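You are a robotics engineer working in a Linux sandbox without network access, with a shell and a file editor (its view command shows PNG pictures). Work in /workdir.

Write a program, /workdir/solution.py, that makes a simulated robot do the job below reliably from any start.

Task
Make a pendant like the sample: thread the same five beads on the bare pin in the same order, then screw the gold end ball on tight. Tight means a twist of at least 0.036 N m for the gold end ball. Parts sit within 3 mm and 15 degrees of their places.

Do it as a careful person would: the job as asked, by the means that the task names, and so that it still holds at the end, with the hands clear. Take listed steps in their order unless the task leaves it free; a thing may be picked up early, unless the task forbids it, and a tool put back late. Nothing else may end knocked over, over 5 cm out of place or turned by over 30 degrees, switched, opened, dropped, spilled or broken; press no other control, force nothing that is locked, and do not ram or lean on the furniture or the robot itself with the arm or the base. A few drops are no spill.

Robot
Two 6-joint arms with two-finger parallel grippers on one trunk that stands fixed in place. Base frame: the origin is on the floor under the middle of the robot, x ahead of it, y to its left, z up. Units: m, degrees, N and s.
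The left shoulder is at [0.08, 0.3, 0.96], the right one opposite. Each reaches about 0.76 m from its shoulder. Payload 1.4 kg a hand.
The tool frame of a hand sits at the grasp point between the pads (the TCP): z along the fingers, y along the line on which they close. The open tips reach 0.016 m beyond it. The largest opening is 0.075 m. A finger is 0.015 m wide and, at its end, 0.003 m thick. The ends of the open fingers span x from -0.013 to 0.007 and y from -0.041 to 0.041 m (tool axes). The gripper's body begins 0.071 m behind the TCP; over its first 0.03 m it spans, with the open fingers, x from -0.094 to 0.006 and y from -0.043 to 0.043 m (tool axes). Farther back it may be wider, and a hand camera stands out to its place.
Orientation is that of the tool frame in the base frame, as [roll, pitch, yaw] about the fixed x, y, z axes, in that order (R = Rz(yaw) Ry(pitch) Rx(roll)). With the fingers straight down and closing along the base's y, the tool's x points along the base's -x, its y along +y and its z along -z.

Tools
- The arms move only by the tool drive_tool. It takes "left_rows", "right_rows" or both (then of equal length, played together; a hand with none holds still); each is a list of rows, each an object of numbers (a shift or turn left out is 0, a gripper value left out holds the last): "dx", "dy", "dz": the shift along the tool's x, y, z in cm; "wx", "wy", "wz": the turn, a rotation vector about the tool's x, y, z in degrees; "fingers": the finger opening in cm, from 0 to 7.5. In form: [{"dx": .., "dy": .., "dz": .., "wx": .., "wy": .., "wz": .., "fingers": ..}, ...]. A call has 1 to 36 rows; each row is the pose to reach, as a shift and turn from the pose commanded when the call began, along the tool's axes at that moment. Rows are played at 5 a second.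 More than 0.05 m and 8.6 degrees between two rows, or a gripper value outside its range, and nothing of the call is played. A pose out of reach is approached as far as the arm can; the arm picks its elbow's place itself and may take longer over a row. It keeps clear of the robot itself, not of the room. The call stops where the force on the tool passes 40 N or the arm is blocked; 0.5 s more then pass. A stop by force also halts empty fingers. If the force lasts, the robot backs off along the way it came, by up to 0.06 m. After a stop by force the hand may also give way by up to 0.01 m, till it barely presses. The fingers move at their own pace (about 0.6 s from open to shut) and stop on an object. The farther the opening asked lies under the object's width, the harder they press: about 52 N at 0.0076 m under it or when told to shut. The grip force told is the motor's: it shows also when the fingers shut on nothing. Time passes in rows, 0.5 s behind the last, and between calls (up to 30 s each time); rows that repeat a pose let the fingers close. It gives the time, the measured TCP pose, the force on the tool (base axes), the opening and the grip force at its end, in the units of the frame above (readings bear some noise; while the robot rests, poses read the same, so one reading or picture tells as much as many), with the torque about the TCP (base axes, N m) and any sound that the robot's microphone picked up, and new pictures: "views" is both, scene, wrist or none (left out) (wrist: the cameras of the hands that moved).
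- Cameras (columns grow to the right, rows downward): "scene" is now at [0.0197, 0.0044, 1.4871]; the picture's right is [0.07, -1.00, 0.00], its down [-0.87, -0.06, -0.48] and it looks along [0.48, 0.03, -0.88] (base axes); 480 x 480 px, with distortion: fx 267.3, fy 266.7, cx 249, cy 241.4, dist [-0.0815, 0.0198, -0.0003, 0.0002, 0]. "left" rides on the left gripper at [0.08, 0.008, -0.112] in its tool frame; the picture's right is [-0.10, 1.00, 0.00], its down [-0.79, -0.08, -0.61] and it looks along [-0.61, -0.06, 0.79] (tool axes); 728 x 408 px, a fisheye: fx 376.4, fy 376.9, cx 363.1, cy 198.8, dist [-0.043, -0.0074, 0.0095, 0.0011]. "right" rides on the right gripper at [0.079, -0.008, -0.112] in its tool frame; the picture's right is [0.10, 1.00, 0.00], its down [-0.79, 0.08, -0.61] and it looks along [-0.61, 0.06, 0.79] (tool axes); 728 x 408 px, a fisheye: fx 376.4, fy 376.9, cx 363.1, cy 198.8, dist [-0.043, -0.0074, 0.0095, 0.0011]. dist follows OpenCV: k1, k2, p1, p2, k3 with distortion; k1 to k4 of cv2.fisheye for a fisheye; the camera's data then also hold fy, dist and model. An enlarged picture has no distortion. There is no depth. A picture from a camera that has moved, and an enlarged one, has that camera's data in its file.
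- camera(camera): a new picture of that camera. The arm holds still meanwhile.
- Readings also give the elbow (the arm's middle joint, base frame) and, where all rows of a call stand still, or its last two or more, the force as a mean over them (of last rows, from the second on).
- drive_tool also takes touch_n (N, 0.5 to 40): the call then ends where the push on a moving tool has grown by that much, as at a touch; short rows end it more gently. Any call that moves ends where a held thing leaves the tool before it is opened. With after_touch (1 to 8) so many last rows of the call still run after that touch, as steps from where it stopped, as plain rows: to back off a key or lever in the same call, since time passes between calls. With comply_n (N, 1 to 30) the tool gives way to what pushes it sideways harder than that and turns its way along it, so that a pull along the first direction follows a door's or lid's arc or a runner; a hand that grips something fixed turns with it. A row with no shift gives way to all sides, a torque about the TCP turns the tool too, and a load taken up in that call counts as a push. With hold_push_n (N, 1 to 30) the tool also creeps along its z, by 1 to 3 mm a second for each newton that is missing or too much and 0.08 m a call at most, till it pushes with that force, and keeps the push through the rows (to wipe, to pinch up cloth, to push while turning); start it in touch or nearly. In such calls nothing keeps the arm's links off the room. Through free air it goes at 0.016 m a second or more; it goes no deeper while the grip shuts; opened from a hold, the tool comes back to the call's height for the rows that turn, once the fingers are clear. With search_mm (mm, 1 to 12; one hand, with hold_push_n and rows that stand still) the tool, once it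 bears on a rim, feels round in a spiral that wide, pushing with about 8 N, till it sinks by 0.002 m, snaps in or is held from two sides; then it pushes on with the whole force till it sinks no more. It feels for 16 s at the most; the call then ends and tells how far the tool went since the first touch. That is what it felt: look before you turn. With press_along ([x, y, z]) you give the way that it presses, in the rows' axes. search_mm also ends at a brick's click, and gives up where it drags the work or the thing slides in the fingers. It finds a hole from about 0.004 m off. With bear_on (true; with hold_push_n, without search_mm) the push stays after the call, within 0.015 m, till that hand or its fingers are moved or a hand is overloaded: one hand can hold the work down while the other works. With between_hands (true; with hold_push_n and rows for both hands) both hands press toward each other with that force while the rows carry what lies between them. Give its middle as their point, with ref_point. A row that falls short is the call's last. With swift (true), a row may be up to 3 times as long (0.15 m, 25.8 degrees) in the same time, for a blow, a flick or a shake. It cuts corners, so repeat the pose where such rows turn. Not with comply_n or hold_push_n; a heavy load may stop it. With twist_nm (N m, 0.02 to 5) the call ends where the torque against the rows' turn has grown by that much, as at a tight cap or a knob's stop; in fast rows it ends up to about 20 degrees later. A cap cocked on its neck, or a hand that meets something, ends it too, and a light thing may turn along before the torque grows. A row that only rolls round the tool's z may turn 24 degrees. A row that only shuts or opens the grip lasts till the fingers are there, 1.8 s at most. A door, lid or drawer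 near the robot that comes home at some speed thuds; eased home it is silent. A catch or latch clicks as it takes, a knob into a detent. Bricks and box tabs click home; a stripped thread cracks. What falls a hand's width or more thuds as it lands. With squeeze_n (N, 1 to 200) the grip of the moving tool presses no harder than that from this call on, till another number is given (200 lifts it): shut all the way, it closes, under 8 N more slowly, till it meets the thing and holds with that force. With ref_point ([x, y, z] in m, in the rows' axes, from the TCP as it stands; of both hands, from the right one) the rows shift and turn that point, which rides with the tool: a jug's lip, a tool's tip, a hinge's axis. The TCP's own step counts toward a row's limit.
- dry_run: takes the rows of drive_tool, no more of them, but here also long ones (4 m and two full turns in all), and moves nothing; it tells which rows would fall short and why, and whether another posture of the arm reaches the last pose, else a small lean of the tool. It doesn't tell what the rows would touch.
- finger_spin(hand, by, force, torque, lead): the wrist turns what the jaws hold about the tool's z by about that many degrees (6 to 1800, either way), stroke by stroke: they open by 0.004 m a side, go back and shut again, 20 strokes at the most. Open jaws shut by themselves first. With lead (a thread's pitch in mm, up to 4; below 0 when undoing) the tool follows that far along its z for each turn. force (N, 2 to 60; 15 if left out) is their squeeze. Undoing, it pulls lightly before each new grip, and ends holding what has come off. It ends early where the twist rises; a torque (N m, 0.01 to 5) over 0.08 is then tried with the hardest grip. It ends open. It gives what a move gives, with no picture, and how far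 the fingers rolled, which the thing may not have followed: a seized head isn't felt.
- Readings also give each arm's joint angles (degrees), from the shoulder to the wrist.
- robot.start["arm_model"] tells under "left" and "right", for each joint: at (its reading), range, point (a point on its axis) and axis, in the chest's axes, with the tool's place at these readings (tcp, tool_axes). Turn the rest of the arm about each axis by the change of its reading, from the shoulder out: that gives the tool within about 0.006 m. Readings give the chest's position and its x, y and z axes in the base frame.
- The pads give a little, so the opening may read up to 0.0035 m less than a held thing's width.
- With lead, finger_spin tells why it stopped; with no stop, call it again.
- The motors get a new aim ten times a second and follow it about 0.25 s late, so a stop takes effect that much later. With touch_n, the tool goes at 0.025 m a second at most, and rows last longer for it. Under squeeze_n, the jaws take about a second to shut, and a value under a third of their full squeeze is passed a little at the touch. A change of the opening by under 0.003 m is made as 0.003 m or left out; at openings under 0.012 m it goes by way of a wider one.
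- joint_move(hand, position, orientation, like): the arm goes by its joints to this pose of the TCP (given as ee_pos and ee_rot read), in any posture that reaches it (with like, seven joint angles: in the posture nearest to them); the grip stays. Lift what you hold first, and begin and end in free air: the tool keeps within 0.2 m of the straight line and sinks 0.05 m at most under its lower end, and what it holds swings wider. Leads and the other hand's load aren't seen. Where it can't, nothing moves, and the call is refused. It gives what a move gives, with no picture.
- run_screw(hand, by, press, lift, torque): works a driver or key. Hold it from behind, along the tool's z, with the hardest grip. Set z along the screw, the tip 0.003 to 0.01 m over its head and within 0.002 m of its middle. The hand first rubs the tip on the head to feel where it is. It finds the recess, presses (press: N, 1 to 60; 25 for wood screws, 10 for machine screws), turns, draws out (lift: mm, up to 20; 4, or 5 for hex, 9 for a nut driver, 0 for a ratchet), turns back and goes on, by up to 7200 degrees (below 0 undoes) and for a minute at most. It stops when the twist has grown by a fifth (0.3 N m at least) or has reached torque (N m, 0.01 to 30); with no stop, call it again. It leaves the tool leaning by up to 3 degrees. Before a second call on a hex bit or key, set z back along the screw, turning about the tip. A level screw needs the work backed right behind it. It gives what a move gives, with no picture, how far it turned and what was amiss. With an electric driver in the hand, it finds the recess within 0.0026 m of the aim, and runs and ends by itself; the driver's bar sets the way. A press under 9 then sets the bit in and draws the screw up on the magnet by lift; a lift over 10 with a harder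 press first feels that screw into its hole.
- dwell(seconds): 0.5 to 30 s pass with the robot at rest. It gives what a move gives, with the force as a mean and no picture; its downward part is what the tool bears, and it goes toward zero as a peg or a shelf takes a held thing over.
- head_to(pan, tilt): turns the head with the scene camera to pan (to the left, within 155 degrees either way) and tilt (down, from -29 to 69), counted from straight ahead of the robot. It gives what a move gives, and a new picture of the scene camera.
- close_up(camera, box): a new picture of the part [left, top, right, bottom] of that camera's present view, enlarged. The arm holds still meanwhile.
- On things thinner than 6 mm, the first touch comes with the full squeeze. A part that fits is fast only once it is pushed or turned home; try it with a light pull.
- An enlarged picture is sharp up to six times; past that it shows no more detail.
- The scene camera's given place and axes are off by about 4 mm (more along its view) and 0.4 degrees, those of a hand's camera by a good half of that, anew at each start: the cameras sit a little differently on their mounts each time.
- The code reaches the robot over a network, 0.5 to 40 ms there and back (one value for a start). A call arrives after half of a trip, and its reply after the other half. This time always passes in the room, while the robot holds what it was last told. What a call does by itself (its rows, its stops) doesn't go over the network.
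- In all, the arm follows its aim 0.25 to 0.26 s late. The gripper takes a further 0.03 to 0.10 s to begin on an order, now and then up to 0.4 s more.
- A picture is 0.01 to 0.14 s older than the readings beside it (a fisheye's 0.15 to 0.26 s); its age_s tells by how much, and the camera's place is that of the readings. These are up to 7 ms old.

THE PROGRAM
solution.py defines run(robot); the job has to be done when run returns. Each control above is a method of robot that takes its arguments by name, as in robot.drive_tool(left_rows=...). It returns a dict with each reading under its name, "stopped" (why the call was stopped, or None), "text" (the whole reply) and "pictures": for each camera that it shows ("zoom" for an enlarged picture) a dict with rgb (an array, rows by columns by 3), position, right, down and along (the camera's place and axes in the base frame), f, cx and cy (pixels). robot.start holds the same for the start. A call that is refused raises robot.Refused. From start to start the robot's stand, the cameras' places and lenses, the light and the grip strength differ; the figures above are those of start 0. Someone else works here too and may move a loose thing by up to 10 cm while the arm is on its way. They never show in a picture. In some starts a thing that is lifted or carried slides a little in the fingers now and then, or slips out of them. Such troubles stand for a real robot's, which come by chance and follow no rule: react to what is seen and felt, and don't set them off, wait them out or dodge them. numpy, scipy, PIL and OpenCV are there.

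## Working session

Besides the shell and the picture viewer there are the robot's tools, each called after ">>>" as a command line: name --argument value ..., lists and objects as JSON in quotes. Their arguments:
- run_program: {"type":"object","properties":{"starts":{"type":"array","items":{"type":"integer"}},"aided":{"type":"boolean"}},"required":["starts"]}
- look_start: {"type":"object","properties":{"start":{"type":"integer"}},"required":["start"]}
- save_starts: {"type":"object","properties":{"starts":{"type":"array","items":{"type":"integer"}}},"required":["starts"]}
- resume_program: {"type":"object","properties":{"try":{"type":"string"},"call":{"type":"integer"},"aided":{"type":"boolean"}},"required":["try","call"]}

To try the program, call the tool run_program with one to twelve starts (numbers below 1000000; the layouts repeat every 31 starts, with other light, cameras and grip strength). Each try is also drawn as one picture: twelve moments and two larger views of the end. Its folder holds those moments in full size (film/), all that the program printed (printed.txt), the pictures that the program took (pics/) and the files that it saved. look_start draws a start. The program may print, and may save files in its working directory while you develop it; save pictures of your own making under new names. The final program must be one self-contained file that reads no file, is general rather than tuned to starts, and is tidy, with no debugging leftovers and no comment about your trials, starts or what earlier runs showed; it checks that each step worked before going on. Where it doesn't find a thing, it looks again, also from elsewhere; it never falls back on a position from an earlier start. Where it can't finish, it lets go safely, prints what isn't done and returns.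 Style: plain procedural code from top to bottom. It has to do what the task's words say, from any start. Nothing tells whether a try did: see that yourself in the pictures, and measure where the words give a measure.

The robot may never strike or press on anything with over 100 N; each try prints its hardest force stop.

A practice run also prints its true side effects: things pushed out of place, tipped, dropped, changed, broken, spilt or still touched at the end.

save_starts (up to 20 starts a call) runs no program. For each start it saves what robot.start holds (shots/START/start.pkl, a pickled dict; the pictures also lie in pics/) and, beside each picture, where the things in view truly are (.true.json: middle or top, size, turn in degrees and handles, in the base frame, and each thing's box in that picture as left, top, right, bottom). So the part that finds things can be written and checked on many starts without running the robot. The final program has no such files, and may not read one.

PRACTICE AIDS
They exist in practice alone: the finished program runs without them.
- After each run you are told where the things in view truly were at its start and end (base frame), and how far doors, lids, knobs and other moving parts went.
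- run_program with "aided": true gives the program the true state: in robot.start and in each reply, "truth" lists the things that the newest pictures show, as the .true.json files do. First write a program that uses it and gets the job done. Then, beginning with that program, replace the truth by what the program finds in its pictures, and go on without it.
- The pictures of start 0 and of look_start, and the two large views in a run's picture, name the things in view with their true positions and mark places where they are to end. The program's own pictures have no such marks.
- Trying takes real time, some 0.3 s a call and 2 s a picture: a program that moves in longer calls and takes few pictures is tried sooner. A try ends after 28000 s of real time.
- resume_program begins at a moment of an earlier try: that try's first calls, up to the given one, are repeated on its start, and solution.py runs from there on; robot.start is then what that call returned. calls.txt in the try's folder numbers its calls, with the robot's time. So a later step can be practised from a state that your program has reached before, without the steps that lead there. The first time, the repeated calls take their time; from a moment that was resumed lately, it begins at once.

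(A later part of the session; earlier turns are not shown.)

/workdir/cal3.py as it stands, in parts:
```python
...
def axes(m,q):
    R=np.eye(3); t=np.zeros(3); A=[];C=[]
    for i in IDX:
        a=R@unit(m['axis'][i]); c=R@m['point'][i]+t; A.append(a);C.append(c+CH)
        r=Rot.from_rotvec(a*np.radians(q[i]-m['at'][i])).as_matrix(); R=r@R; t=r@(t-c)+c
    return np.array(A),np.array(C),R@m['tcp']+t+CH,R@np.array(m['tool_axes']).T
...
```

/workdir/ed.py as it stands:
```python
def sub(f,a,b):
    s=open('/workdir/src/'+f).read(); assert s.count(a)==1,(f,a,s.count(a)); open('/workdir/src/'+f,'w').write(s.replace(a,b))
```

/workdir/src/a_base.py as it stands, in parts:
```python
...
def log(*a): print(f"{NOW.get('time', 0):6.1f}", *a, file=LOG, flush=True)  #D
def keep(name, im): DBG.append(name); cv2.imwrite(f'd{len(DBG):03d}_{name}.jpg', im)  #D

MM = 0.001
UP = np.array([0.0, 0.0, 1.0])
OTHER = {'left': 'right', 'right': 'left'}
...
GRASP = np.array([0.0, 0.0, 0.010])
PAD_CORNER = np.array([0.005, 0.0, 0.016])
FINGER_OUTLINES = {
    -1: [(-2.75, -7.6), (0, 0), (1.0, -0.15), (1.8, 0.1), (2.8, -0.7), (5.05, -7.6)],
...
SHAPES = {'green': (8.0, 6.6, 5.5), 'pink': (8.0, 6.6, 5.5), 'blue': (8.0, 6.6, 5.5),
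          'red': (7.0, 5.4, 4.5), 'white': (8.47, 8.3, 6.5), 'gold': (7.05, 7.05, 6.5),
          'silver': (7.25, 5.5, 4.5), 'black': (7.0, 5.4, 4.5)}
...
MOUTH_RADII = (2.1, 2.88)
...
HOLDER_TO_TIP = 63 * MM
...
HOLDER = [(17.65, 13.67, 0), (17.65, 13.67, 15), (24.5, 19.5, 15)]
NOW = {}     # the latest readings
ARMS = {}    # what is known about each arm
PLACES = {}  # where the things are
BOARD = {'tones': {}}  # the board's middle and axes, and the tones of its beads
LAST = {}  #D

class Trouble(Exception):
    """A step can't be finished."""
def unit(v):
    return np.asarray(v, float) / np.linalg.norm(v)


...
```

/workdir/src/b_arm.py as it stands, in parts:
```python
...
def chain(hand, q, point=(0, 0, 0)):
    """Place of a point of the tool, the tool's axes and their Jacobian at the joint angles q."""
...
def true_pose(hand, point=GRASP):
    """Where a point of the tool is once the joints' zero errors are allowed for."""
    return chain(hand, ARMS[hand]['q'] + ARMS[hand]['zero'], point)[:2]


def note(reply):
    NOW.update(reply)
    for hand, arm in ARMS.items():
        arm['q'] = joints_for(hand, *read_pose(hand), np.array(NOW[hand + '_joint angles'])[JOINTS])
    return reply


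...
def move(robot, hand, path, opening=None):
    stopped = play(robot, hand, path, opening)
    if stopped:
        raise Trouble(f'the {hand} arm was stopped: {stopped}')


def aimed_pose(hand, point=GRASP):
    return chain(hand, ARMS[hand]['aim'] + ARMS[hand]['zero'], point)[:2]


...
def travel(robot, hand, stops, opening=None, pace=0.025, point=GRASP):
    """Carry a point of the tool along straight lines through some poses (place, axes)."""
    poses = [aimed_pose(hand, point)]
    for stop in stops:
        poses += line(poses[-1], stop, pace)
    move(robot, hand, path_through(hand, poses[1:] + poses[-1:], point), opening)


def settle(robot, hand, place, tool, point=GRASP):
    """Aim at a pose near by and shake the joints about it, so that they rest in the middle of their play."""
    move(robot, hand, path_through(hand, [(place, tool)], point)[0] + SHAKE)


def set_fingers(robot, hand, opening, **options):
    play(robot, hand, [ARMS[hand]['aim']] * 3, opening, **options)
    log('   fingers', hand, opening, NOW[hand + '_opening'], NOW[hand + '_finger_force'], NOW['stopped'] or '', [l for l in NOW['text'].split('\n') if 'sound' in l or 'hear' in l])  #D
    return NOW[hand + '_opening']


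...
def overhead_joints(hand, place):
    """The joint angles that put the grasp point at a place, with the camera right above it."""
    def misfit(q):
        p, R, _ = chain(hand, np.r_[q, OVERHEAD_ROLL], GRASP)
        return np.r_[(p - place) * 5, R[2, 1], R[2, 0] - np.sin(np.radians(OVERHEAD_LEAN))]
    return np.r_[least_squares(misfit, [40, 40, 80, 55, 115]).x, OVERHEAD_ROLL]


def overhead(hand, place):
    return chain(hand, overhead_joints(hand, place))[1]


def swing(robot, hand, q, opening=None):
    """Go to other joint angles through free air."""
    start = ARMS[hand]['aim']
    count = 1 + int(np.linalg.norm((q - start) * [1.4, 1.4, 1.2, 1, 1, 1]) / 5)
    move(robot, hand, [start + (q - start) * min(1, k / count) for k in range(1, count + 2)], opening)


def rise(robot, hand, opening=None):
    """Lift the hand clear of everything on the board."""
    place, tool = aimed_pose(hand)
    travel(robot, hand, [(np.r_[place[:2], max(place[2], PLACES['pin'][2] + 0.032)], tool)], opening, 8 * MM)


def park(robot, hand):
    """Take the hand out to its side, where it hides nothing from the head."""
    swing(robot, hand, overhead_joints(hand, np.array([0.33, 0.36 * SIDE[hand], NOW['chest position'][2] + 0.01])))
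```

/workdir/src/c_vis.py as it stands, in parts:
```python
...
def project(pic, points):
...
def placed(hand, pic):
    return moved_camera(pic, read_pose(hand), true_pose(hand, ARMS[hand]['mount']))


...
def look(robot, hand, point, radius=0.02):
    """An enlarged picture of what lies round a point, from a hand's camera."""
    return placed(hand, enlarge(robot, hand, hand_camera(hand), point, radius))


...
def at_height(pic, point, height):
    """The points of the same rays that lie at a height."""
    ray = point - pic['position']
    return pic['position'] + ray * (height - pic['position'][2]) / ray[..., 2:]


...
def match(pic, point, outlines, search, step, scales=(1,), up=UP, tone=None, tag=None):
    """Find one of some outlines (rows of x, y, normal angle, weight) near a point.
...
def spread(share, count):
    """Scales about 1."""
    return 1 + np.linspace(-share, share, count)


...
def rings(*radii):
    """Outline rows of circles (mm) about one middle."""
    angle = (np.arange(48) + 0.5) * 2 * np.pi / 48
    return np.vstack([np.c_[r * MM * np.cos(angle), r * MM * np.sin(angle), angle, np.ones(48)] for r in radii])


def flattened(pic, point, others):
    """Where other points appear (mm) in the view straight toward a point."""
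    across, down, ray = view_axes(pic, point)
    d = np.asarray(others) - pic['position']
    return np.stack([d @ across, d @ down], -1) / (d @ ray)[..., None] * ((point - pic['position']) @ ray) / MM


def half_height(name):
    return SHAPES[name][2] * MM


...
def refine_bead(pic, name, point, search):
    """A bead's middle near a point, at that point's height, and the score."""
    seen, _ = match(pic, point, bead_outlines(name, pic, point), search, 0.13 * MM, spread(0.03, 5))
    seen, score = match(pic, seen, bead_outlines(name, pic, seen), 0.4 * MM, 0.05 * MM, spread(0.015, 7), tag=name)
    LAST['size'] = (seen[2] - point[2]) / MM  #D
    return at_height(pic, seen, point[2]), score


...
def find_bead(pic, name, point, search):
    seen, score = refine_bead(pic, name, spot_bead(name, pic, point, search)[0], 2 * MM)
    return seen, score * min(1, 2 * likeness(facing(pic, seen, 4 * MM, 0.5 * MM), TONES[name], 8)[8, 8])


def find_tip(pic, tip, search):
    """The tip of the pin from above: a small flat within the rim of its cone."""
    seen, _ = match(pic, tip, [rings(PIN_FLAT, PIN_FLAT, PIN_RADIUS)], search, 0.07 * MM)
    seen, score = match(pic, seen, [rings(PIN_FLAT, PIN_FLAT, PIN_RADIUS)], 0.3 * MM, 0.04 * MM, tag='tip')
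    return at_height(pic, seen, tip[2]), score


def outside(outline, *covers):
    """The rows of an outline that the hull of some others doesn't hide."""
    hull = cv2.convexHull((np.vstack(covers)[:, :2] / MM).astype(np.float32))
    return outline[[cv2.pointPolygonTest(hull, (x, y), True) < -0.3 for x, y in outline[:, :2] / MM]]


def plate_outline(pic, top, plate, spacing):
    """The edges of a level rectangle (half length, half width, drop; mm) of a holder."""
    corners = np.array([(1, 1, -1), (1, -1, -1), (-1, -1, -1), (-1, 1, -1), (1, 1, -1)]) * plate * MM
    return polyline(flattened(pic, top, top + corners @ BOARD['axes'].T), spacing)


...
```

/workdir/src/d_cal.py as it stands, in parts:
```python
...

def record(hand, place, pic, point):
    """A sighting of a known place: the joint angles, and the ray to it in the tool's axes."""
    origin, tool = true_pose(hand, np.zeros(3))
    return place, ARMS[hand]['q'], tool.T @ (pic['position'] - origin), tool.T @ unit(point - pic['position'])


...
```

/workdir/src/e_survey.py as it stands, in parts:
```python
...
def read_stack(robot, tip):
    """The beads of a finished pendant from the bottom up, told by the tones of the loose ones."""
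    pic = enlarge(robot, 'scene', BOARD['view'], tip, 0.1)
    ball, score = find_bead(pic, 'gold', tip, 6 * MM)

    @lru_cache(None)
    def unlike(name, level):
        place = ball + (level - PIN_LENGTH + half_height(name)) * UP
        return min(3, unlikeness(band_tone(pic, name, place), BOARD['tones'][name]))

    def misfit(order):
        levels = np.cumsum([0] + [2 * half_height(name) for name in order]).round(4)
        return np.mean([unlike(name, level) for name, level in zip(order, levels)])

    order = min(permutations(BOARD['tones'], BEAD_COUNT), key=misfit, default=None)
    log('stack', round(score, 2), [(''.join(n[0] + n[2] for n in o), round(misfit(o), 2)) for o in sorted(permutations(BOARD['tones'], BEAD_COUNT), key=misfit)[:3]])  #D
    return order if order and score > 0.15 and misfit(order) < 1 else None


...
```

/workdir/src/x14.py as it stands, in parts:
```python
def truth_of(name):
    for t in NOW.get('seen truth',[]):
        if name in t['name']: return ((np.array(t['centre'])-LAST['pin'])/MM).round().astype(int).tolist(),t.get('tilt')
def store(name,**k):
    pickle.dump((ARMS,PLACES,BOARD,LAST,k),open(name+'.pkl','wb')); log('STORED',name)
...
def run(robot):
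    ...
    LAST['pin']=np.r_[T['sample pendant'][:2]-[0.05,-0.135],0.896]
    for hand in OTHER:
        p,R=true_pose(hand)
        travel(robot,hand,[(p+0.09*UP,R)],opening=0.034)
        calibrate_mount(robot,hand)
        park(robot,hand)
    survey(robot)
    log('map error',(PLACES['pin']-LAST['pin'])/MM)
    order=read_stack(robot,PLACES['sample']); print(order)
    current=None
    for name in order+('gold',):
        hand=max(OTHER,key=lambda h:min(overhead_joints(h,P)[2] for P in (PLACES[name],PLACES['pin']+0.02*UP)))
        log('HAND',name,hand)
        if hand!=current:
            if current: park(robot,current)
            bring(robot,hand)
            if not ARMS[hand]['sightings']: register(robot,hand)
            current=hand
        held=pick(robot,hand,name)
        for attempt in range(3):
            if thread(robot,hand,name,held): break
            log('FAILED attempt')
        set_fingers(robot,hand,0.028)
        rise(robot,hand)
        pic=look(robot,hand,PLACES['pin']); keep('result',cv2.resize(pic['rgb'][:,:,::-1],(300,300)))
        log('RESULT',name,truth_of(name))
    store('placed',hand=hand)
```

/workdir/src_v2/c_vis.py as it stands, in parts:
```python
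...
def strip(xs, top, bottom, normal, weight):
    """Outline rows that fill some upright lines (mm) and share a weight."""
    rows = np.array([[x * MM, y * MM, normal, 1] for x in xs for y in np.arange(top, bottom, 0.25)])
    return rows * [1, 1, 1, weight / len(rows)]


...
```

>>> run_program --starts '[5]' --aided true

```text
start 5: the program ran to its end; ended at 184 s after 208 calls; force stops 0; side effects: none; picture: runs/032_start5/film.png
truly, at the start (base frame, m): green glass bead middle [0.455, 0.06, 0.824], turned -90.0 degrees; fluted silver bead middle [0.375, -0.16, 0.823], turned -90.0 degrees; white pearl bead middle [0.38, 0.105, 0.825], turned -90.0 degrees; pink glass bead middle [0.455, 0.105, 0.824], turned -90.0 degrees; black glass bead middle [0.38, 0.015, 0.823], turned -90.0 degrees; gold end ball middle [0.375, -0.205, 0.826], turned -90.0 degrees; sample pendant middle [0.475, -0.185, 0.861], turned -90.0 degrees; red glass bead middle [0.375, -0.115, 0.823], turned -90.0 degrees; terminal enter key middle [0.601, -0.224, 0.827], slid to -0.0 (shut 0.0, open 0.002); terminal zero key middle [0.601, -0.2, 0.827], slid to -0.0 (shut 0.0, open 0.002); packing drawer middle [0.503, 0.2, 0.699], slid to 0.0 (shut 0.0, open 0.28); terminal nine key middle [0.622, -0.224, 0.827], slid to -0.0 (shut 0.0, open 0.002); terminal clear key middle [0.601, -0.176, 0.827], slid to -0.0 (shut 0.0, open 0.002); blue glass bead middle [0.38, 0.06, 0.824], turned -90.0 degrees; terminal eight key middle [0.622, -0.2, 0.827], slid to -0.0 (shut 0.0, open 0.002); bare pendant pin middle [0.425, -0.05, 0.857], turned -90.0 degrees
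truly, at the end (base frame, m): green glass bead middle [0.455, 0.06, 0.824], turned -90.0 degrees; fluted silver bead middle [0.375, -0.16, 0.823], turned -90.0 degrees; white pearl bead middle [0.38, 0.105, 0.825], turned -90.0 degrees; pink glass bead middle [0.455, 0.105, 0.824], turned -90.0 degrees; black glass bead middle [0.38, 0.015, 0.823], turned -90.0 degrees; gold end ball middle [0.375, -0.205, 0.826], turned -90.0 degrees; blue glass bead middle [0.38, 0.06, 0.824], turned -90.0 degrees; bare pendant pin middle [0.425, -0.05, 0.857], turned -90.0 degrees; bead board middle [0.425, -0.05, 0.816], turned -90.0 degrees; red glass bead middle [0.375, -0.115, 0.823], turned -90.0 degrees; sample pendant middle [0.475, -0.185, 0.861], turned -90.0 degrees; packing drawer middle [0.503, 0.2, 0.699], slid to 0.0 (shut 0.0, open 0.28); pink gift card middle [0.63, -0.085, 0.8], turned -2.0 degrees; guarantee card middle [0.65, -0.002, 0.8], turned -90.0 degrees; terminal clear key middle [0.601, -0.176, 0.827], slid to -0.0 (shut 0.0, open 0.002); terminal zero key middle [0.601, -0.2, 0.827], slid to -0.0 (shut 0.0, open 0.002)
truly, parts that move: terminal enter key slides from 0 (shut) to 2 (open) mm: -0 at the start, -0 to -0 on the way, -0 at the end; terminal zero key slides from 0 (shut) to 2 (open) mm: -0 at the start, -0 to -0 on the way, -0 at the end; packing drawer slides from 0 (shut) to 280 (open) mm: 0 at the start, 0 to 0 on the way, 0 at the end; terminal nine key slides from 0 (shut) to 2 (open) mm: -0 at the start, -0 to -0 on the way, -0 at the end; terminal clear key slides from 0 (shut) to 2 (open) mm: -0 at the start, -0 to -0 on the way, -0 at the end; terminal eight key slides from 0 (shut) to 2 (open) mm: -0 at the start, -0 to -0 on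 the way, -0 at the end; terminal seven key slides from 0 (shut) to 2 (open) mm: -0 at the start, -0 to -0 on the way, -0 at the end
```

```bash
cd /workdir/runs/032_start5; grep -A3 " J " dbg.txt | head -3; grep "dithered\|after" dbg.txt | awk '{ $1=""; printf "%s%s", ($2=="dithered"?"\n":""), $0}' | sed 's/lag \[[^]]*\]//' ; echo; grep -v "sight\|zeros" dbg.txt | sed -n '6,30p' | cut -c1-150
```

```text
  32.3 J [[-4.09 -1.47 -4.21 -2.72  1.57 -0.31]
 [-6.88  1.41  4.04  2.61  2.07  0.7 ]
 [-0.   -7.44 -4.84 -0.95  1.79  0.  ]]

 dithered [ 1.57 -4.27]  after 5 [-2.4 2.77] after 5 [ 0.64 -0.28] after 5 [-0.48 -0.34]
 dithered [ 0.32 -3.55]  after 5 [0.12 1.24] after 3 [-0.17 0.14] after 0 [-0.17 -0.22]
 dithered [ 1.39 -5.28]  after 5 [-0.74 1.37] after 5 [-0.28 -0.44] after 5 [ 0.17 -0.1 ]
 dithered [ 1.31 -3.08]  after 4 [-0.22 0.33] after 5 [-0.02 0.05] after 0 [-0.02 0.05]
 dithered [ 1.87 -5.13]  after 5 [-1. 1.79] after 5 [-0.5 0.15] after 3 [-1.16 0.45]
 dithered [ 1.13 -3.48]  after 5 [-0.43 3.55] after 5 [-0.07 -1.3 ] after 5 [ 0.25 -1.21]
 dithered [ 2.3 -3.66]  after 5 [-1.42 2.48] after 4 [-0.66 1.86] after 5 [-0.96 0.17]
 dithered [ 1.92 -3.77]  after 5 [-1.79 3.58] after 5 [ 0.21 -0.14] after 0 [ 0.21 -0.09]
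 dithered [ 1.43 -3.28]  after 5 [-0.43 0.5 ] after 5 [-1.34 1.98] after 5 [ 1.14 -1.44]
 dithered [ 0.35 -0.57]  after 1 [ 0.45 -0.32] after 5 [ 0.61 -1.46] after 5 [ 0.89 -0.99]
  35.8       want [-1.02 -0.78] got [ 0.06 -0.05 -0.14 -0.29 -0.31 -0.03] lag [-0.06  0.3  -0.36 -0.27 -0.31 -0.12]
  36.6       want [-1.02 -0.78] got [-0.06 -0.02 -0.18 -0.85 -0.67 -0.07] lag [ 0.06  0.27 -0.32 -0.37 -0.37 -0.08]
  37.3       want [-1.02 -0.78] got [ 0.04  0.02 -0.44 -0.7  -0.58  0.09] lag [-0.03  0.22 -0.06 -0.66 -0.56 -0.23]
  38.1       want [-1.02 -0.78] got [ 0.07 -0.04 -0.41 -1.6  -0.75  0.04] lag [-0.06  0.29 -0.09 -0.05 -0.56 -0.19]
  38.8       want [-1.02 -0.78] got [-0.04  0.   -0.55 -1.11 -1.14 -0.07] lag [ 0.04  0.24  0.05 -0.02 -0.19 -0.07]
  39.6       want [-1.02 -0.78] got [ 0.04 -0.04 -0.46 -1.21 -0.94 -0.03] lag [-0.04  0.28 -0.04  0.17 -0.06 -0.12]
  39.6    after 5 [-2.4   2.77]
  40.5       want [0.95 0.14] got [-0.05  0.03 -0.02  0.77 -0.   -0.04] lag [ 0.01  0.26 -0.03  0.25  0.07 -0.08]
  41.3       want [0.95 0.14] got [-0.1   0.03 -0.04  0.82  0.01  0.02] lag [ 0.06  0.26  0.    0.36  0.18 -0.14]
  42.0       want [0.95 0.14] got [-0.09  0.04 -0.01  0.77  0.01  0.03] lag [ 0.05  0.25 -0.04  0.53  0.29 -0.15]
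  42.8       want [0.95 0.14] got [-0.07  0.06 -0.06  1.67  0.05 -0.01] lag [ 0.03  0.23  0.01 -0.21  0.37 -0.11]
  43.5       want [0.95 0.14] got [-0.15 -0.04  0.09  1.18  0.08 -0.06] lag [ 0.11  0.32 -0.13 -0.37  0.42 -0.06]
  44.3       want [0.95 0.14] got [-0.08  0.08 -0.11  1.19  0.05 -0.02] lag [ 0.04  0.2   0.07 -0.59  0.49 -0.1 ]
  44.3    after 5 [ 0.64 -0.28]
  45.2       want [-0.18  0.09] got [-0.01 -0.03  0.01 -0.14 -0.07  0.03] lag [ 0.05  0.23  0.05 -0.61  0.64 -0.13]
  46.0       want [-0.18  0.09] got [-0.09 -0.01  0.09 -0.37 -0.02 -0.01] lag [ 0.13  0.21 -0.02 -0.41  0.73 -0.09]
  46.7       want [-0.18  0.09] got [-0.03 -0.04  0.11 -0.36  0.2  -0.04] lag [ 0.06  0.24 -0.04 -0.25  0.61 -0.06]
  47.5       want [-0.18  0.09] got [-0.04 -0.07  0.18 -0.56  0.25 -0.11] lag [ 0.08  0.27 -0.11  0.11  0.46  0.01]
  48.2       want [-0.18  0.09] got [-0.04 -0.04  0.21 -0.47  0.2  -0.05] lag [ 0.07  0.24 -0.14  0.36  0.36 -0.05]
  49.0       want [-0.18  0.09] got [-0.03 -0.05  0.24 -0.49  0.2  -0.04] lag [ 0.06  0.25 -0.17  0.65  0.26 -0.06]
  49.0    after 5 [-0.48 -0.34]
  51.8 dithered [ 0.32 -3.55] lag [ 0.17 -0.04 -0.1  -0.06  0.16 -0.11]
  52.8       want [-0.64 -0.91] got [-0.02 -0.06  0.09 -0.72 -0.4  -0.36] lag [ 0.2   0.02 -0.2   0.08 -0.25  0.26]
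  53.6       want [-0.64 -0.91] got [-0.01  0.01 -0.02 -0.53 -0.67 -0.3 ] lag [ 0.18 -0.05 -0.08 -0.04 -0.44  0.19]
  54.3       want [-0.64 -0.91] got [ 0.15  0.03 -0.03 -0.48 -0.65 -0.13] lag [ 0.02 -0.07 -0.07 -0.19 -0.67  0.02]
```

```bash
cd /workdir; python3 - <<'EOF'
from ed import sub
sub('a_base.py',"PLACES = {}  # where the things are\n","PLACES = {}  # where the things are\nHELD = {}    # the part in the fingers: its name, and its middle and lower mouth in the tool's axes\n")
s=open('src/d_cal.py').read()
a=s.index('def record(')
s=s[:a]+'''def record(hand, place, pic, point, ranged=False):
    """A sighting of a known place: the joint angles, and the ray to it in the tool's axes."""
    origin, tool = true_pose(hand, np.zeros(3))
    return place, ARMS[hand]['q'], tool.T @ (pic['position'] - origin), tool.T @ (point - pic['position']), ranged


def fit_zeros(hand, sightings):
    """Find the joints' zero errors that make the rays meet their places. Gives each ray's miss."""
    def misfit(zero):
        rows = []
        for place, q, eye, ray, ranged in sightings:
            origin, tool, _ = chain(hand, q + zero, eye)
            miss = tool.T @ (place - origin) - ray
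            rows.append(miss if ranged else np.cross(miss, unit(ray)))
        return np.r_[np.ravel(rows) / MM, zero / 5]
    fit = least_squares(misfit, ARMS[hand]['zero'], loss='cauchy', f_scale=2)
    ARMS[hand]['zero'] = fit.x
    misses = np.linalg.norm(fit.fun[:-6].reshape(-1, 3), axis=1) * MM
    log('zeros', hand, fit.x, (misses / MM).round(1))  #D
    return misses


def sight_beads(robot, hand):
    """Correct the arm's model by the loose parts that its camera shows."""
    arm = ARMS[hand]
    raw = note(robot.camera(camera=hand))['pictures'][hand]
    for search in (12 * MM if len(arm['sightings']) > 2 else 45 * MM, 8 * MM):
        pic, fresh = placed(hand, raw), []
        for name in [name for name in SHAPES if name in PLACES]:
            if (np.abs(project(pic, PLACES[name]) / pic['rgb'].shape[1::-1] - 0.5) < 0.47).all():
                point, score = find_bead(pic, name, PLACES[name], search)
                log('    sight', name, round(score, 2), ((point - PLACES[name]) / MM)[:2])  #D
                if score > 0.27:
                    fresh.append(record(hand, PLACES[name], pic, point))
        misses = fit_zeros(hand, fresh + arm['sightings'])
    arm['sightings'] += [sighting for sighting, miss in zip(fresh, misses) if miss < 3 * MM]


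def track_holder(hand, pic, top, search, scales=(1,)):
    """The middle of the holder's top, from those of its edges that the fingers leave in sight."""
    origin, tool = true_pose(hand, np.zeros(3))
    half = NOW[hand + '_opening'] / 2
    fingers = origin + np.array([(x, side * (half + y), z) for side in (-1, 1) for x, y, z in FINGER_HULL]) @ tool.T
    for reach, step, sizes in ((search, 0.3 * MM, (1,)), (0.8 * MM, 0.1 * MM, scales)):
        upper, lower, foot = [plate_outline(pic, top, plate, 0.5) for plate in HOLDER]
        outline = np.r_[upper, outside(foot, upper, lower)] if reach == search else upper
        outline = outside(outline, flattened(pic, top, fingers) * MM)
        if len(outline) < 30:
            return top, 0
        top, score = match(pic, top, [outline], reach, step, sizes, tag='holder')
    return top, score


def over_pin(hand, height):
    """The pose of the grasp point, that high over the tip, that puts the camera right above the pin."""
    tool = overhead(hand, PLACES['pin'] + 0.01 * UP)
    return PLACES['pin'] - 0.02 * unit(tool[:, 2] * [1, 1, 0]) + height * UP, tool


def register(robot, hand):
    """Fit the arm's model to the board: to the bearings of the beads, and to the size of the holder."""
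    arm, top = ARMS[hand], PLACES['pin'] - HOLDER_TO_TIP * UP
    arm['sightings'] = []
    for shift in ((0, 0, 0), (0, 0.03, 0), (0, -0.03, 0.02), (-0.04, 0, 0.02)):
        swing(robot, hand, overhead_joints(hand, over_pin(hand, 0.05)[0] + shift) - arm['zero'], 0.075)
        sight_beads(robot, hand)
        if len(arm['sightings']) < 5:
            continue
        travel(robot, hand, [over_pin(hand, 0.03)], 0.028)
        pic = look(robot, hand, top, 0.036)
        seen, score = track_holder(hand, pic, top, 10 * MM, spread(0.04, 33))
        log('holder', (seen - top) / MM, round(score, 2))  #D
        if score > 0.3:
            arm['sightings'].append(record(hand, top, pic, seen, ranged=True))
            fit_zeros(hand, arm['sightings'])
            return
    raise Trouble(f'the {hand} hand did not find the board')
'''
open('src/d_cal.py','w').write(s)
sub('a_base.py',"FINGER_OUTLINES = {","FINGER_HULL = [(0.008, 0.003, 0.017), (0.007, 0.025, -0.04), (-0.05, 0.025, -0.04)]\nFINGER_OUTLINES = {")
sub('e_survey.py','''    ball, score = find_bead(pic, 'gold', tip, 6 * MM)
''','''    score = find_bead(pic, 'gold', tip, 3 * MM)[1]
''')
sub('e_survey.py','place = ball + (level','place = tip + (level')
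EOF
cat > src/f_pick.py <<'EOF'


# ---------------------------------------------------------------- picking

def patience(k):
    """The share of a miss to correct at the k-th try: each rest scatters, so the misses are averaged."""
    return max(0.35, 1 / (1 + 0.6 * k))


def pick(robot, hand, name):
    """Take a part off its stand, as near its middle as may be, so that it stays upright."""
    bead = PLACES[name]
    tool = overhead(hand, bead)
    rise(robot, hand)
    travel(robot, hand, [(np.r_[bead[:2], aimed_pose(hand)[0][2]], tool), (bead + 0.035 * UP, tool)], 0.03)
    for k in range(-2, 25):
        bead, score = find_bead(look(robot, hand, bead), name, bead, (15 if k == -2 else 6) * MM)
        miss = bead - true_pose(hand)[0]
        log('pick', name, 'miss', miss / MM, round(miss @ tool[:, 1] / MM, 2), 'score', round(score, 2), 'vs map', (bead - PLACES[name])[:2] / MM, 'size', round(LAST['size'], 1))  #D
        if score < 0.3:
            raise Trouble(f'the {name} part is not where it was')
        slack = ((0.4 if name == 'gold' else 0.6) + 0.03 * k) * MM
        if abs(miss @ tool[:, 1]) < slack and np.linalg.norm(miss[:2]) < 3 * slack and abs(miss[2]) < 2.5 * MM:
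            break
        if k == -2:
            travel(robot, hand, [(bead + 0.01 * UP, tool)], pace=8 * MM)
            miss = np.zeros(3)
        settle(robot, hand, aimed_pose(hand)[0] + miss * patience(max(k, 0)), tool)
    else:
        raise Trouble(f'the fingers did not settle round the {name} part')
    set_fingers(robot, hand, 0, squeeze_n=10)
    place, tool = true_pose(hand)
    HELD.update(name=name, middle=GRASP + tool.T @ (bead - place), tilted_at=np.zeros(3))
    log('  gripped', HELD['middle'] / MM, truth_of(name))  #D
    place, tool = aimed_pose(hand)
    travel(robot, hand, [(place + 0.025 * UP, tool)], pace=4 * MM)
    del PLACES[name]


def watch_part(hand, pic):
    """Note where the held part sits in the fingers. If it has shifted, its upper mouth tells its tilt."""
    name = HELD['name']
    if NOW[hand + '_opening'] < 8 * MM:
        raise Trouble(f'the {name} part is not in the fingers')
    place, tool = true_pose(hand, HELD['middle'])
    middle, score = refine_bead(pic, name, place, 4 * MM)
    LAST['score'] = round(score, 2)  #D
    HELD['middle'] = HELD['middle'] + tool.T @ (middle - place)
    if np.linalg.norm(HELD['middle'] - HELD['tilted_at']) > 0.8 * MM:
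        top = middle + half_height(name) * UP
        if name != 'gold':
            seen, score = match(pic, top, [rings(*MOUTH_RADII)], 2.5 * MM, 0.06 * MM, tag='mouth')
            top = at_height(pic, seen, top[2])
            log('     mouth', round(score, 2), 'tilt', np.degrees((top - middle)[:2] / half_height(name)))  #D
        HELD.update(axis=tool.T @ (top - middle), tilted_at=HELD['middle'])
    HELD['mouth'] = HELD['middle'] - HELD['axis']
EOF
cat > src/g_thread.py <<'EOF'


# ---------------------------------------------------------------- threading

def sight_pin(robot, hand):
    """From right above, with the held part beside the pin: the holder's top and the pin's tip."""
    place, tool = over_pin(hand, 0.021)
    rise(robot, hand)
    travel(robot, hand, [(np.r_[place[:2], aimed_pose(hand)[0][2]], tool), (place, tool)])
    pic = look(robot, hand, 0.7 * PLACES['pin'] + 0.3 * place, 0.028)
    top, score = track_holder(hand, pic, PLACES['pin'] - HOLDER_TO_TIP * UP, 12 * MM)
    top = at_height(pic, top, PLACES['pin'][2] - HOLDER_TO_TIP)
    tip, clear = find_tip(pic, top + HOLDER_TO_TIP * UP, 4 * MM)
    log('pin', HELD['name'], 'top', (top + HOLDER_TO_TIP * UP - PLACES['pin'])[:2] / MM, round(score, 2), 'z', round((track_holder(hand, pic, top, 1 * MM, spread(0.03, 25))[0] - top)[2] / MM, 1), 'lean', (tip - top)[:2] / MM, round(clear, 2))  #D
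    if score < 0.2 or clear < 0.25:
        raise Trouble('the pin is not where it was')
    watch_part(hand, pic)
    return top, tip


def shoulder_drop(hand):
    """The shoulder's turn, and the hand's way, for each metre that this joint alone lowers the hand."""
    way = chain(hand, ARMS[hand]['q'], GRASP)[2][:3, 1]
    return np.array([0, -1, 0, 0, 0, 0]) / way[2], -way / way[2]


def landing(robot, hand, top, tip):
    """How high the held part's mouth is over the hidden tip, and the shift that would make it land there."""
    pic = look(robot, hand, 0.4 * top + 0.6 * tip, 0.026)
    watch_part(hand, pic)
    seen, score = track_holder(hand, pic, top, 9 * MM)
    if score < 0.2:
        raise Trouble('the pin is not where it was')
    miss = tip + at_height(pic, seen, top[2]) - top - true_pose(hand, HELD['mouth'])[0]
    log('  gap', round(-miss[2] / MM, 1), 'off', (miss + min(miss[2], 0) * shoulder_drop(hand)[1])[:2] / MM, 'lag', round((true_pose(hand)[0] - aimed_pose(hand)[0])[2] / MM, 1), 'holder', round(score, 2), (seen - top)[:2] / MM, 'held', HELD['middle'] / MM, LAST['score'], truth_of(HELD['name']))  #D
    return -miss[2], (miss + min(miss[2], 0) * shoulder_drop(hand)[1])[:2]


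def lower(robot, hand, top, tip, depth):
    """Let the part down by the shoulder alone, which strays least. Gives whether it got that deep on the pin."""
    for step in [7 * MM] + [3 * MM] * 12:
        move(robot, hand, ARMS[hand]['aim'] + np.outer((0.5, 1), step * shoulder_drop(hand)[0]))
        gap, off = landing(robot, hand, top, tip)
        if true_pose(hand)[0][2] - aimed_pose(hand)[0][2] > 14 * MM:
            return gap < -2.5 * MM
        if gap < -depth:
            return True
        if gap > -1 * MM and np.linalg.norm(off) > (1.4 if gap > 1.5 * MM else 2) * MM:
            return False
    return False


def thread(robot, hand):
    """Set the held part on the pin: a bead till it is well on, the ball till it sits."""
    depth = 0.01 if HELD['name'] == 'gold' else half_height(HELD['name']) + 2 * MM
    for _ in range(6):
        top, tip = sight_pin(robot, hand)
        aim, tool = tip + 0.011 * UP, aimed_pose(hand)[1]
        for k in range(20):
            settle(robot, hand, aim, tool, HELD['mouth'])
            gap, off = landing(robot, hand, top, tip)
            if gap < 12 * MM and np.linalg.norm(off) < (0.7 + 0.03 * k) * MM:
                break
            aim = aim + patience(k) * np.r_[off, 8.5 * MM - gap]
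        else:
            continue
        if lower(robot, hand, top, tip, depth):
            return
        log('FAILED attempt')  #D
    raise Trouble(f"the {HELD['name']} part did not go on the pin")
EOF
python3 - <<'EOF'
s=open('/workdir/src/x14.py').read()
a=s.index("    order=read_stack")
s=s[:a]+'''    order=read_stack(robot,PLACES['sample']); print(order)
    current=None
    for hand in ('right','left'):
        if current: rise(robot,current); park(robot,current)
        register(robot,hand); current=hand
    for name in order+('gold',):
        hand=max(OTHER,key=lambda h:min(overhead_joints(h,P)[2] for P in (PLACES[name],PLACES['pin']+0.02*UP)))
        log('HAND',name,hand)
        if hand!=current:
            park(robot,current)
            swing(robot,hand,overhead_joints(hand,np.r_[PLACES[name][:2],PLACES['pin'][2]+0.045])-ARMS[hand]['zero'])
            current=hand
        pick(robot,hand,name)
        thread(robot,hand)
        set_fingers(robot,hand,0.028)
        rise(robot,hand)
        pic=look(robot,hand,PLACES['pin']); keep('result',cv2.resize(pic['rgb'][:,:,::-1],(300,300)))
        log('RESULT',name,truth_of(name))
    store('placed',hand=hand)
'''
open('/workdir/src/x14.py','w').write(s)
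EOF
cat t_survey.py; ./mk.sh x14.py
```

```text
exec(open('/workdir/off.py').read())
from d6 import *
import time
NOW['chest position']=[0,0,0.96]
for s in STARTS:
    d=get(s); pic=d['scene'][0]; PLACES.clear(); BOARD['tones']={}; t=time.time()
    ok=find_board(pic); print(s,(BOARD['middle']-d['pin'])/MM,turn_of(BOARD['axes']))
    BOARD['middle']=at_height(pic,BOARD['middle'],0.806)
    map_things([d['tileR'][0],d['tileL'][0]])
    print('   ',(PLACES['pin']-d['pin'])/MM,{k:((v-PLACES['pin'])/MM-np.array({**OFF,'sample':(50,-135,0)}[k]))[:2].round(1).tolist() for k,v in PLACES.items() if k!='pin'},round(time.time()-t,1))
    print('   ',read_stack(d['tileR'][0],PLACES['sample']))
L=open('dbg.txt').read().split('\n')
for k in ['holder']+['y '+n for n in SHAPES]: print(k,[l.split()[-1] for l in L if k in l])
print([l[12:] for l in L if 'balls' in l])
print('\n'.join(l[12:] for l in L if 'stack' in l))
```

>>> run_program --starts '[5,6]' --aided true

```text
start 5: the program ran to its end; ended at 411 s after 289 calls; force stops 0; side effects: none; picture: runs/033_start5/film.png
truly, at the start (base frame, m): green glass bead middle [0.455, 0.06, 0.824], turned -90.0 degrees; fluted silver bead middle [0.375, -0.16, 0.823], turned -90.0 degrees; white pearl bead middle [0.38, 0.105, 0.825], turned -90.0 degrees; pink glass bead middle [0.455, 0.105, 0.824], turned -90.0 degrees; black glass bead middle [0.38, 0.015, 0.823], turned -90.0 degrees; gold end ball middle [0.375, -0.205, 0.826], turned -90.0 degrees; sample pendant middle [0.475, -0.185, 0.861], turned -90.0 degrees; red glass bead middle [0.375, -0.115, 0.823], turned -90.0 degrees; terminal enter key middle [0.601, -0.224, 0.827], slid to -0.0 (shut 0.0, open 0.002); terminal zero key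 middle [0.601, -0.2, 0.827], slid to -0.0 (shut 0.0, open 0.002); packing drawer middle [0.503, 0.2, 0.699], slid to 0.0 (shut 0.0, open 0.28); terminal nine key middle [0.622, -0.224, 0.827], slid to -0.0 (shut 0.0, open 0.002); terminal clear key middle [0.601, -0.176, 0.827], slid to -0.0 (shut 0.0, open 0.002); blue glass bead middle [0.38, 0.06, 0.824], turned -90.0 degrees; terminal eight key middle [0.622, -0.2, 0.827], slid to -0.0 (shut 0.0, open 0.002); bare pendant pin middle [0.425, -0.05, 0.857], turned -90.0 degrees
truly, at the end (base frame, m): green glass bead middle [0.424, -0.049, 0.841], turned -91.0 degrees; fluted silver bead middle [0.425, -0.05, 0.851], turned -89.0 degrees; white pearl bead middle [0.424, -0.049, 0.862], turned -104.0 degrees; pink glass bead middle [0.424, -0.05, 0.874], turned -104.0 degrees; black glass bead middle [0.424, -0.05, 0.884], turned -98.0 degrees; gold end ball middle [0.425, -0.05, 0.898], turned -78.0 degrees; bare pendant pin middle [0.425, -0.05, 0.857], turned -90.0 degrees; bead board middle [0.425, -0.05, 0.816], turned -90.0 degrees; red glass bead middle [0.375, -0.115, 0.823], turned -90.0 degrees; blue glass bead middle [0.38, 0.06, 0.824], turned -90.0 degrees; sample pendant middle [0.475, -0.185, 0.861], turned -90.0 degrees; terminal clear key middle [0.601, -0.176, 0.827], slid to -0.0 (shut 0.0, open 0.002); pink gift card middle [0.63, -0.085, 0.8], turned -2.0 degrees; terminal zero key middle [0.601, -0.2, 0.827], slid to -0.0 (shut 0.0, open 0.002); terminal seven key middle [0.622, -0.176, 0.827], slid to -0.0 (shut 0.0, open 0.002); guarantee card middle [0.65, -0.002, 0.8], turned -90.0 degrees
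truly, parts that move: terminal enter key slides from 0 (shut) to 2 (open) mm: -0 at the start, -0 to -0 on the way, -0 at the end; terminal zero key slides from 0 (shut) to 2 (open) mm: -0 at the start, -0 to -0 on the way, -0 at the end; packing drawer slides from 0 (shut) to 280 (open) mm: 0 at the start, 0 to 0 on the way, 0 at the end; terminal nine key slides from 0 (shut) to 2 (open) mm: -0 at the start, -0 to -0 on the way, -0 at the end; terminal clear key slides from 0 (shut) to 2 (open) mm: -0 at the start, -0 to -0 on the way, -0 at the end; terminal eight key slides from 0 (shut) to 2 (open) mm: -0 at the start, -0 to -0 on the way, -0 at the end; terminal seven key slides from 0 (shut) to 2 (open) mm: -0 at the start, -0 to -0 on the way, -0 at the end; pink ring box lid turns from 0 (shut) to 100 (open) degrees: -0 at the start, -0 to -0 on the way, -0 at the end
('green', 'silver', 'white', 'pink', 'black')

start 6: the program ran to its end; ended at 447 s after 330 calls; force stops 0; side effects: none; picture: runs/033_start6/film.png
truly, at the start (base frame, m): green glass bead middle [0.405, 0.06, 0.824], turned -90.0 degrees; fluted silver bead middle [0.325, -0.16, 0.823], turned -90.0 degrees; white pearl bead middle [0.33, 0.105, 0.825], turned -90.0 degrees; pink glass bead middle [0.405, 0.105, 0.824], turned -90.0 degrees; black glass bead middle [0.33, 0.015, 0.823], turned -90.0 degrees; gold end ball middle [0.325, -0.205, 0.826], turned -90.0 degrees; sample pendant middle [0.425, -0.185, 0.861], turned -90.0 degrees; terminal enter key middle [0.551, -0.224, 0.827], slid to -0.0 (shut 0.0, open 0.002); terminal zero key middle [0.551, -0.2, 0.827], slid to -0.0 (shut 0.0, open 0.002); terminal nine key middle [0.572, -0.224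, 0.827], slid to -0.0 (shut 0.0, open 0.002); terminal clear key middle [0.551, -0.176, 0.827], slid to -0.0 (shut 0.0, open 0.002); terminal eight key middle [0.572, -0.2, 0.827], slid to -0.0 (shut 0.0, open 0.002); red glass bead middle [0.325, -0.115, 0.823], turned -90.0 degrees; terminal six key middle [0.593, -0.224, 0.827], slid to -0.0 (shut 0.0, open 0.002); packing drawer middle [0.453, 0.2, 0.699], slid to 0.0 (shut 0.0, open 0.28); terminal seven key middle [0.572, -0.176, 0.827], slid to -0.0 (shut 0.0, open 0.002)
truly, at the end (base frame, m): green glass bead middle [0.376, -0.05, 0.841], turned -97.0 degrees; fluted silver bead middle [0.376, -0.05, 0.851], turned -89.0 degrees; white pearl bead middle [0.375, -0.05, 0.862], turned -106.0 degrees; pink glass bead middle [0.375, -0.049, 0.874], turned -103.0 degrees; black glass bead middle [0.375, -0.05, 0.884], turned -94.0 degrees; gold end ball middle [0.375, -0.05, 0.898], turned -78.0 degrees; bare pendant pin middle [0.375, -0.05, 0.857], turned -90.0 degrees; bead board middle [0.375, -0.05, 0.816], turned -90.0 degrees; red glass bead middle [0.325, -0.115, 0.823], turned -90.0 degrees; sample pendant middle [0.425, -0.185, 0.861], turned -90.0 degrees; blue glass bead middle [0.33, 0.06, 0.824], turned -90.0 degrees; terminal clear key middle [0.551, -0.176, 0.827], slid to -0.0 (shut 0.0, open 0.002); pink gift card middle [0.58, -0.085, 0.8], turned -2.0 degrees; terminal zero key middle [0.551, -0.2, 0.827], slid to -0.0 (shut 0.0, open 0.002); terminal seven key middle [0.572, -0.176, 0.827], slid to -0.0 (shut 0.0, open 0.002); guarantee card middle [0.6, -0.002, 0.8], turned -90.0 degrees
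truly, parts that move: terminal enter key slides from 0 (shut) to 2 (open) mm: -0 at the start, -0 to -0 on the way, -0 at the end; terminal zero key slides from 0 (shut) to 2 (open) mm: -0 at the start, -0 to -0 on the way, -0 at the end; terminal nine key slides from 0 (shut) to 2 (open) mm: -0 at the start, -0 to -0 on the way, -0 at the end; terminal clear key slides from 0 (shut) to 2 (open) mm: -0 at the start, -0 to -0 on the way, -0 at the end; terminal eight key slides from 0 (shut) to 2 (open) mm: -0 at the start, -0 to -0 on the way, -0 at the end; terminal six key slides from 0 (shut) to 2 (open) mm: -0 at the start, -0 to -0 on the way, -0 at the end; packing drawer slides from 0 (shut) to 280 (open) mm: 0 at the start, 0 to 0 on the way, 0 at the end; terminal seven key slides from 0 (shut) to 2 (open) mm: -0 at the start, -0 to -0 on the way, -0 at the end
('green', 'silver', 'white', 'pink', 'black')
```

```bash
cd /workdir; cat > summ.py <<'EOF'
import sys,re,glob
import numpy as np
def nums(s): return [float(x) for x in re.findall(r'-?\d+\.?\d*',s)]
for d in sorted(glob.glob('/workdir/runs/'+sys.argv[1]+'*')):
    print(d[14:])
    L=open(d+'/dbg.txt').read().split('\n'); cur=None
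    for l in L:
        w=l[7:].strip()
        if w.startswith(('stack','holder [')) and len(sys.argv)>2 and 'holder' not in w[:6]: print('  ',w.replace('np.float64',''))
        if w.startswith('HAND'): cur=dict(name=w[5:],picks=0,gaps=[],err=[],fail=0,hs=[],pin='',tilt='')
        if not cur: continue
        if w.startswith('pick'): cur['picks']+=1; cur['last']=w
        if w.startswith('gripped'): cur['grip']=w[8:].split(']')[0]+'] t'+w.split(',')[-1][:-1].strip()
        if w.startswith('pin '): cur['pin']='z'+w.split(' z ')[1].split()[0]+' '+w.split()[-1]
        if w.startswith('mouth'): cur['tilt']=w.split()[1]+'/'+str(round(np.hypot(*nums(w.split('tilt')[1]))))
        if w.startswith('FAILED'): cur['fail']+=1
        if w.startswith('gap'):
            g=nums(w)[0]; cur['gaps'].append(g); cur['hs'].append(nums(w.split('holder')[1])[0])
            m=re.search(r'\(\[(.*)\], (.*)\)',w)
            hh={'gre':5.5,'pin':5.5,'sil':4.5,'bla':4.5,'whi':6.5,'gol':6.5}[cur['name'][:3]]
            if m: cur['err'].append(g-(nums(m.group(1))[2]-hh)); cur['tt']=m.group(2)
        if w.startswith('RESULT'):
            print(f"  {cur['name']:13s} picks {cur['picks']:2d} grip {cur['grip']:28s} tilt {cur['tilt']:8s} pin {cur['pin']:11s} looks {len(cur['gaps']):2d} fails {cur['fail']} end {cur['gaps'][-1]:5.1f} gaperr {np.mean(cur['err'] or [np.nan]):4.1f} holder>={min(cur['hs']):.2f} {w.split(' ',2)[2]}")
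EOF
python3 summ.py 033 s; grep -A60 "HAND gold" runs/033_start6/dbg.txt | grep gap | cut -c1-150 | tail -12; grep "zeros\|holder \[" runs/033_start6/dbg.txt | cut -c1-150 | grep -v gap
```

```text
033_start5
   stack 0.4 [('geslwipnba', (0.38)), ('gewislpnba', (0.77)), ('buslwipnba', (0.87))]
  green left    picks  4 grip [-0.14 -0.76 10.27] t0       tilt 0.57/1   pin z-0.6 0.7   looks 12 fails 0 end  -7.8 gaperr  1.5 holder>=0.73 ([0, 1, -55], 0)
  silver right  picks  5 grip [ 0.12  0.22 10.39] t0       tilt 0.61/2   pin z-0.6 0.66  looks 16 fails 0 end -11.2 gaperr -0.5 holder>=0.79 ([0, -1, -45], 0)
  white right   picks  7 grip [-0.53  0.32 10.47] t0       tilt 0.68/1   pin z0.0 0.61   looks  9 fails 0 end -10.1 gaperr -0.5 holder>=0.75 ([0, 0, -34], 0)
  pink left     picks  6 grip [ 0.9  -1.5  10.36] t0       tilt 0.6/1    pin z-0.6 0.62  looks 12 fails 0 end  -7.7 gaperr  2.0 holder>=0.70 ([0, 0, -22], 0)
  black right   picks  3 grip [ 0.1   0.06 11.2 ] t0       tilt 0.63/1   pin z-0.0 0.6   looks 10 fails 0 end  -7.2 gaperr -0.3 holder>=0.79 ([0, -1, -12], 0)
  gold right    picks  4 grip [-0.03  0.11 10.86] t0       tilt          pin z-1.8 0.61  looks 12 fails 0 end  -5.8 gaperr -0.7 holder>=0.76 ([0, 0, 2], 0)
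033_start6
   stack 0.32 [('geslwipnba', (0.43)), ('gewislpnba', (0.8)), ('buslwipnba', (0.88))]
  green left    picks  3 grip [-1.61 -0.79 10.03] t0       tilt 0.6/1    pin z0.0 0.69   looks 10 fails 0 end -10.3 gaperr  0.5 holder>=0.68 ([1, 0, -55], 0)
  silver right  picks  5 grip [ 0.8  -2.25  9.8 ] t0       tilt 0.61/1   pin z-1.8 0.65  looks 12 fails 0 end -11.0 gaperr -2.5 holder>=0.73 ([1, 1, -45], 0)
  white right   picks  7 grip [-1.12 -2.4  10.43] t0       tilt 0.58/3   pin z-1.1 0.64  looks 16 fails 1 end -10.1 gaperr  1.5 holder>=0.68 ([1, 0, -34], 0)
  pink left     picks  6 grip [ 0.45 -0.24 10.91] t0       tilt 0.61/2   pin z-0.6 0.66  looks 26 fails 2 end -12.2 gaperr  1.3 holder>=0.70 ([0, 0, -22], 0)
  black right   picks  5 grip [-0.66 -1.67 10.42] t0       tilt 0.53/1   pin z-1.8 0.61  looks 10 fails 0 end  -6.7 gaperr  0.7 holder>=0.73 ([0, 0, -12], 0)
  gold right    picks  3 grip [ 0.12 -2.06 10.74] t0       tilt          pin z-1.2 0.64  looks 14 fails 0 end  -9.2 gaperr -4.0 holder>=0.70 ([0, 0, 2], 0)
 428.0   gap 6.9 off [1.42 0.47] lag -2.5 holder 0.7 [ 1.57 -1.71] held [ 0.86 -3.56 11.08] 0.56 ([0, 0, 16], 5)
 430.8   gap 8.6 off [ 0.45 -0.17] lag -1.5 holder 0.72 [ 1.56 -2.01] held [ 0.84 -2.97 11.08] 0.55 ([1, 1, 18], 5)
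 432.0   gap 6.6 off [ 0.01 -0.86] lag 3.4 holder 0.75 [ 1.04 -1.65] held [ 0.88 -3.03 11.09] 0.57 ([1, 2, 17], 5)
 433.3   gap 1.7 off [ 0.25 -0.49] lag 1.5 holder 0.76 [ 0.64 -1.63] held [ 0.62 -3.39 10.97] 0.56 ([0, 1, 12], 6)
 434.6   gap -0.3 off [0.49 0.04] lag 2.5 holder 0.76 [ 1.01 -1.8 ] held [ 0.78 -3.04 11.05] 0.58 ([0, 0, 10], 6)
 436.0   gap -4.1 off [0.45 0.52] lag 1.8 holder 0.76 [ 1.07 -1.68] held [ 0.6  -3.29 10.96] 0.56 ([0, 0, 6], 7)
 437.2   gap -5.6 off [0.46 0.08] lag 3.2 holder 0.77 [ 1.03 -1.87] held [ 0.73 -3.41 11.02] 0.56 ([0, 0, 5], 7)
 438.6   gap -7.5 off [ 0.25 -0.2 ] lag 4.3 holder 0.71 [ 1.21 -2.34] held [ 0.56 -3.18 10.95] 0.56 ([1, 0, 3], 6)
 439.8   gap -8.3 off [-0.22 -0.42] lag 6.4 holder 0.75 [ 0.71 -2.  ] held [ 0.42 -3.01 10.89] 0.56 ([1, 1, 3], 6)
 441.1   gap -8.5 off [-1.21 -0.52] lag 9.1 holder 0.73 [ 0.64 -1.91] held [ 0.68 -3.16 11.  ] 0.56 ([2, 1, 3], 6)
 442.4   gap -8.7 off [-1.98 -0.23] lag 11.9 holder 0.74 [ 0.86 -2.47] held [ 0.32 -3.14 10.84] 0.57 ([3, 1, 3], 7)
 443.6   gap -9.2 off [-2.52  0.02] lag 14.3 holder 0.7 [ 1.22 -2.38] held [ 0.5  -3.42 10.91] 0.56 ([3, 1, 3], 7)
  18.3 holder [374.45 -44.94 833.29] 0.81
  18.3 holder [ 423.62 -179.61  833.29] 0.68
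  34.3 zeros right [-1.6   1.14  0.27  1.7   0.43 -2.58] [0.1 0.2 0.2 0.3 0.  0.3 0.3]
  34.3 zeros right [-1.59  1.05  0.38  1.59  0.47 -2.6 ] [0.  0.3 0.3 0.4 0.  0.2 0.4]
  38.5 holder [-1.6  -1.54 -0.53] 0.73
  38.5 zeros right [-1.83  1.98 -1.15  2.83  0.12 -2.96] [0.3 0.3 0.6 0.4 0.2 0.6 0.3 1.2]
  49.3 zeros left [-1.22  1.2   1.2   1.13 -0.18 -2.73] [0.4 0.3 0.5 0.3 0.3 0.5 0.3]
  49.3 zeros left [-1.41  0.9   1.4   0.97 -0.48 -2.9 ] [0.2 0.3 0.3 0.2 0.3 0.2]
  54.0 holder [-0.11 -0.77 -0.01] 0.77
  54.0 zeros left [-1.56  0.62  1.77  0.67 -0.67 -2.99] [0.2 0.2 0.4 0.2 0.2 0.4 0.4]
```

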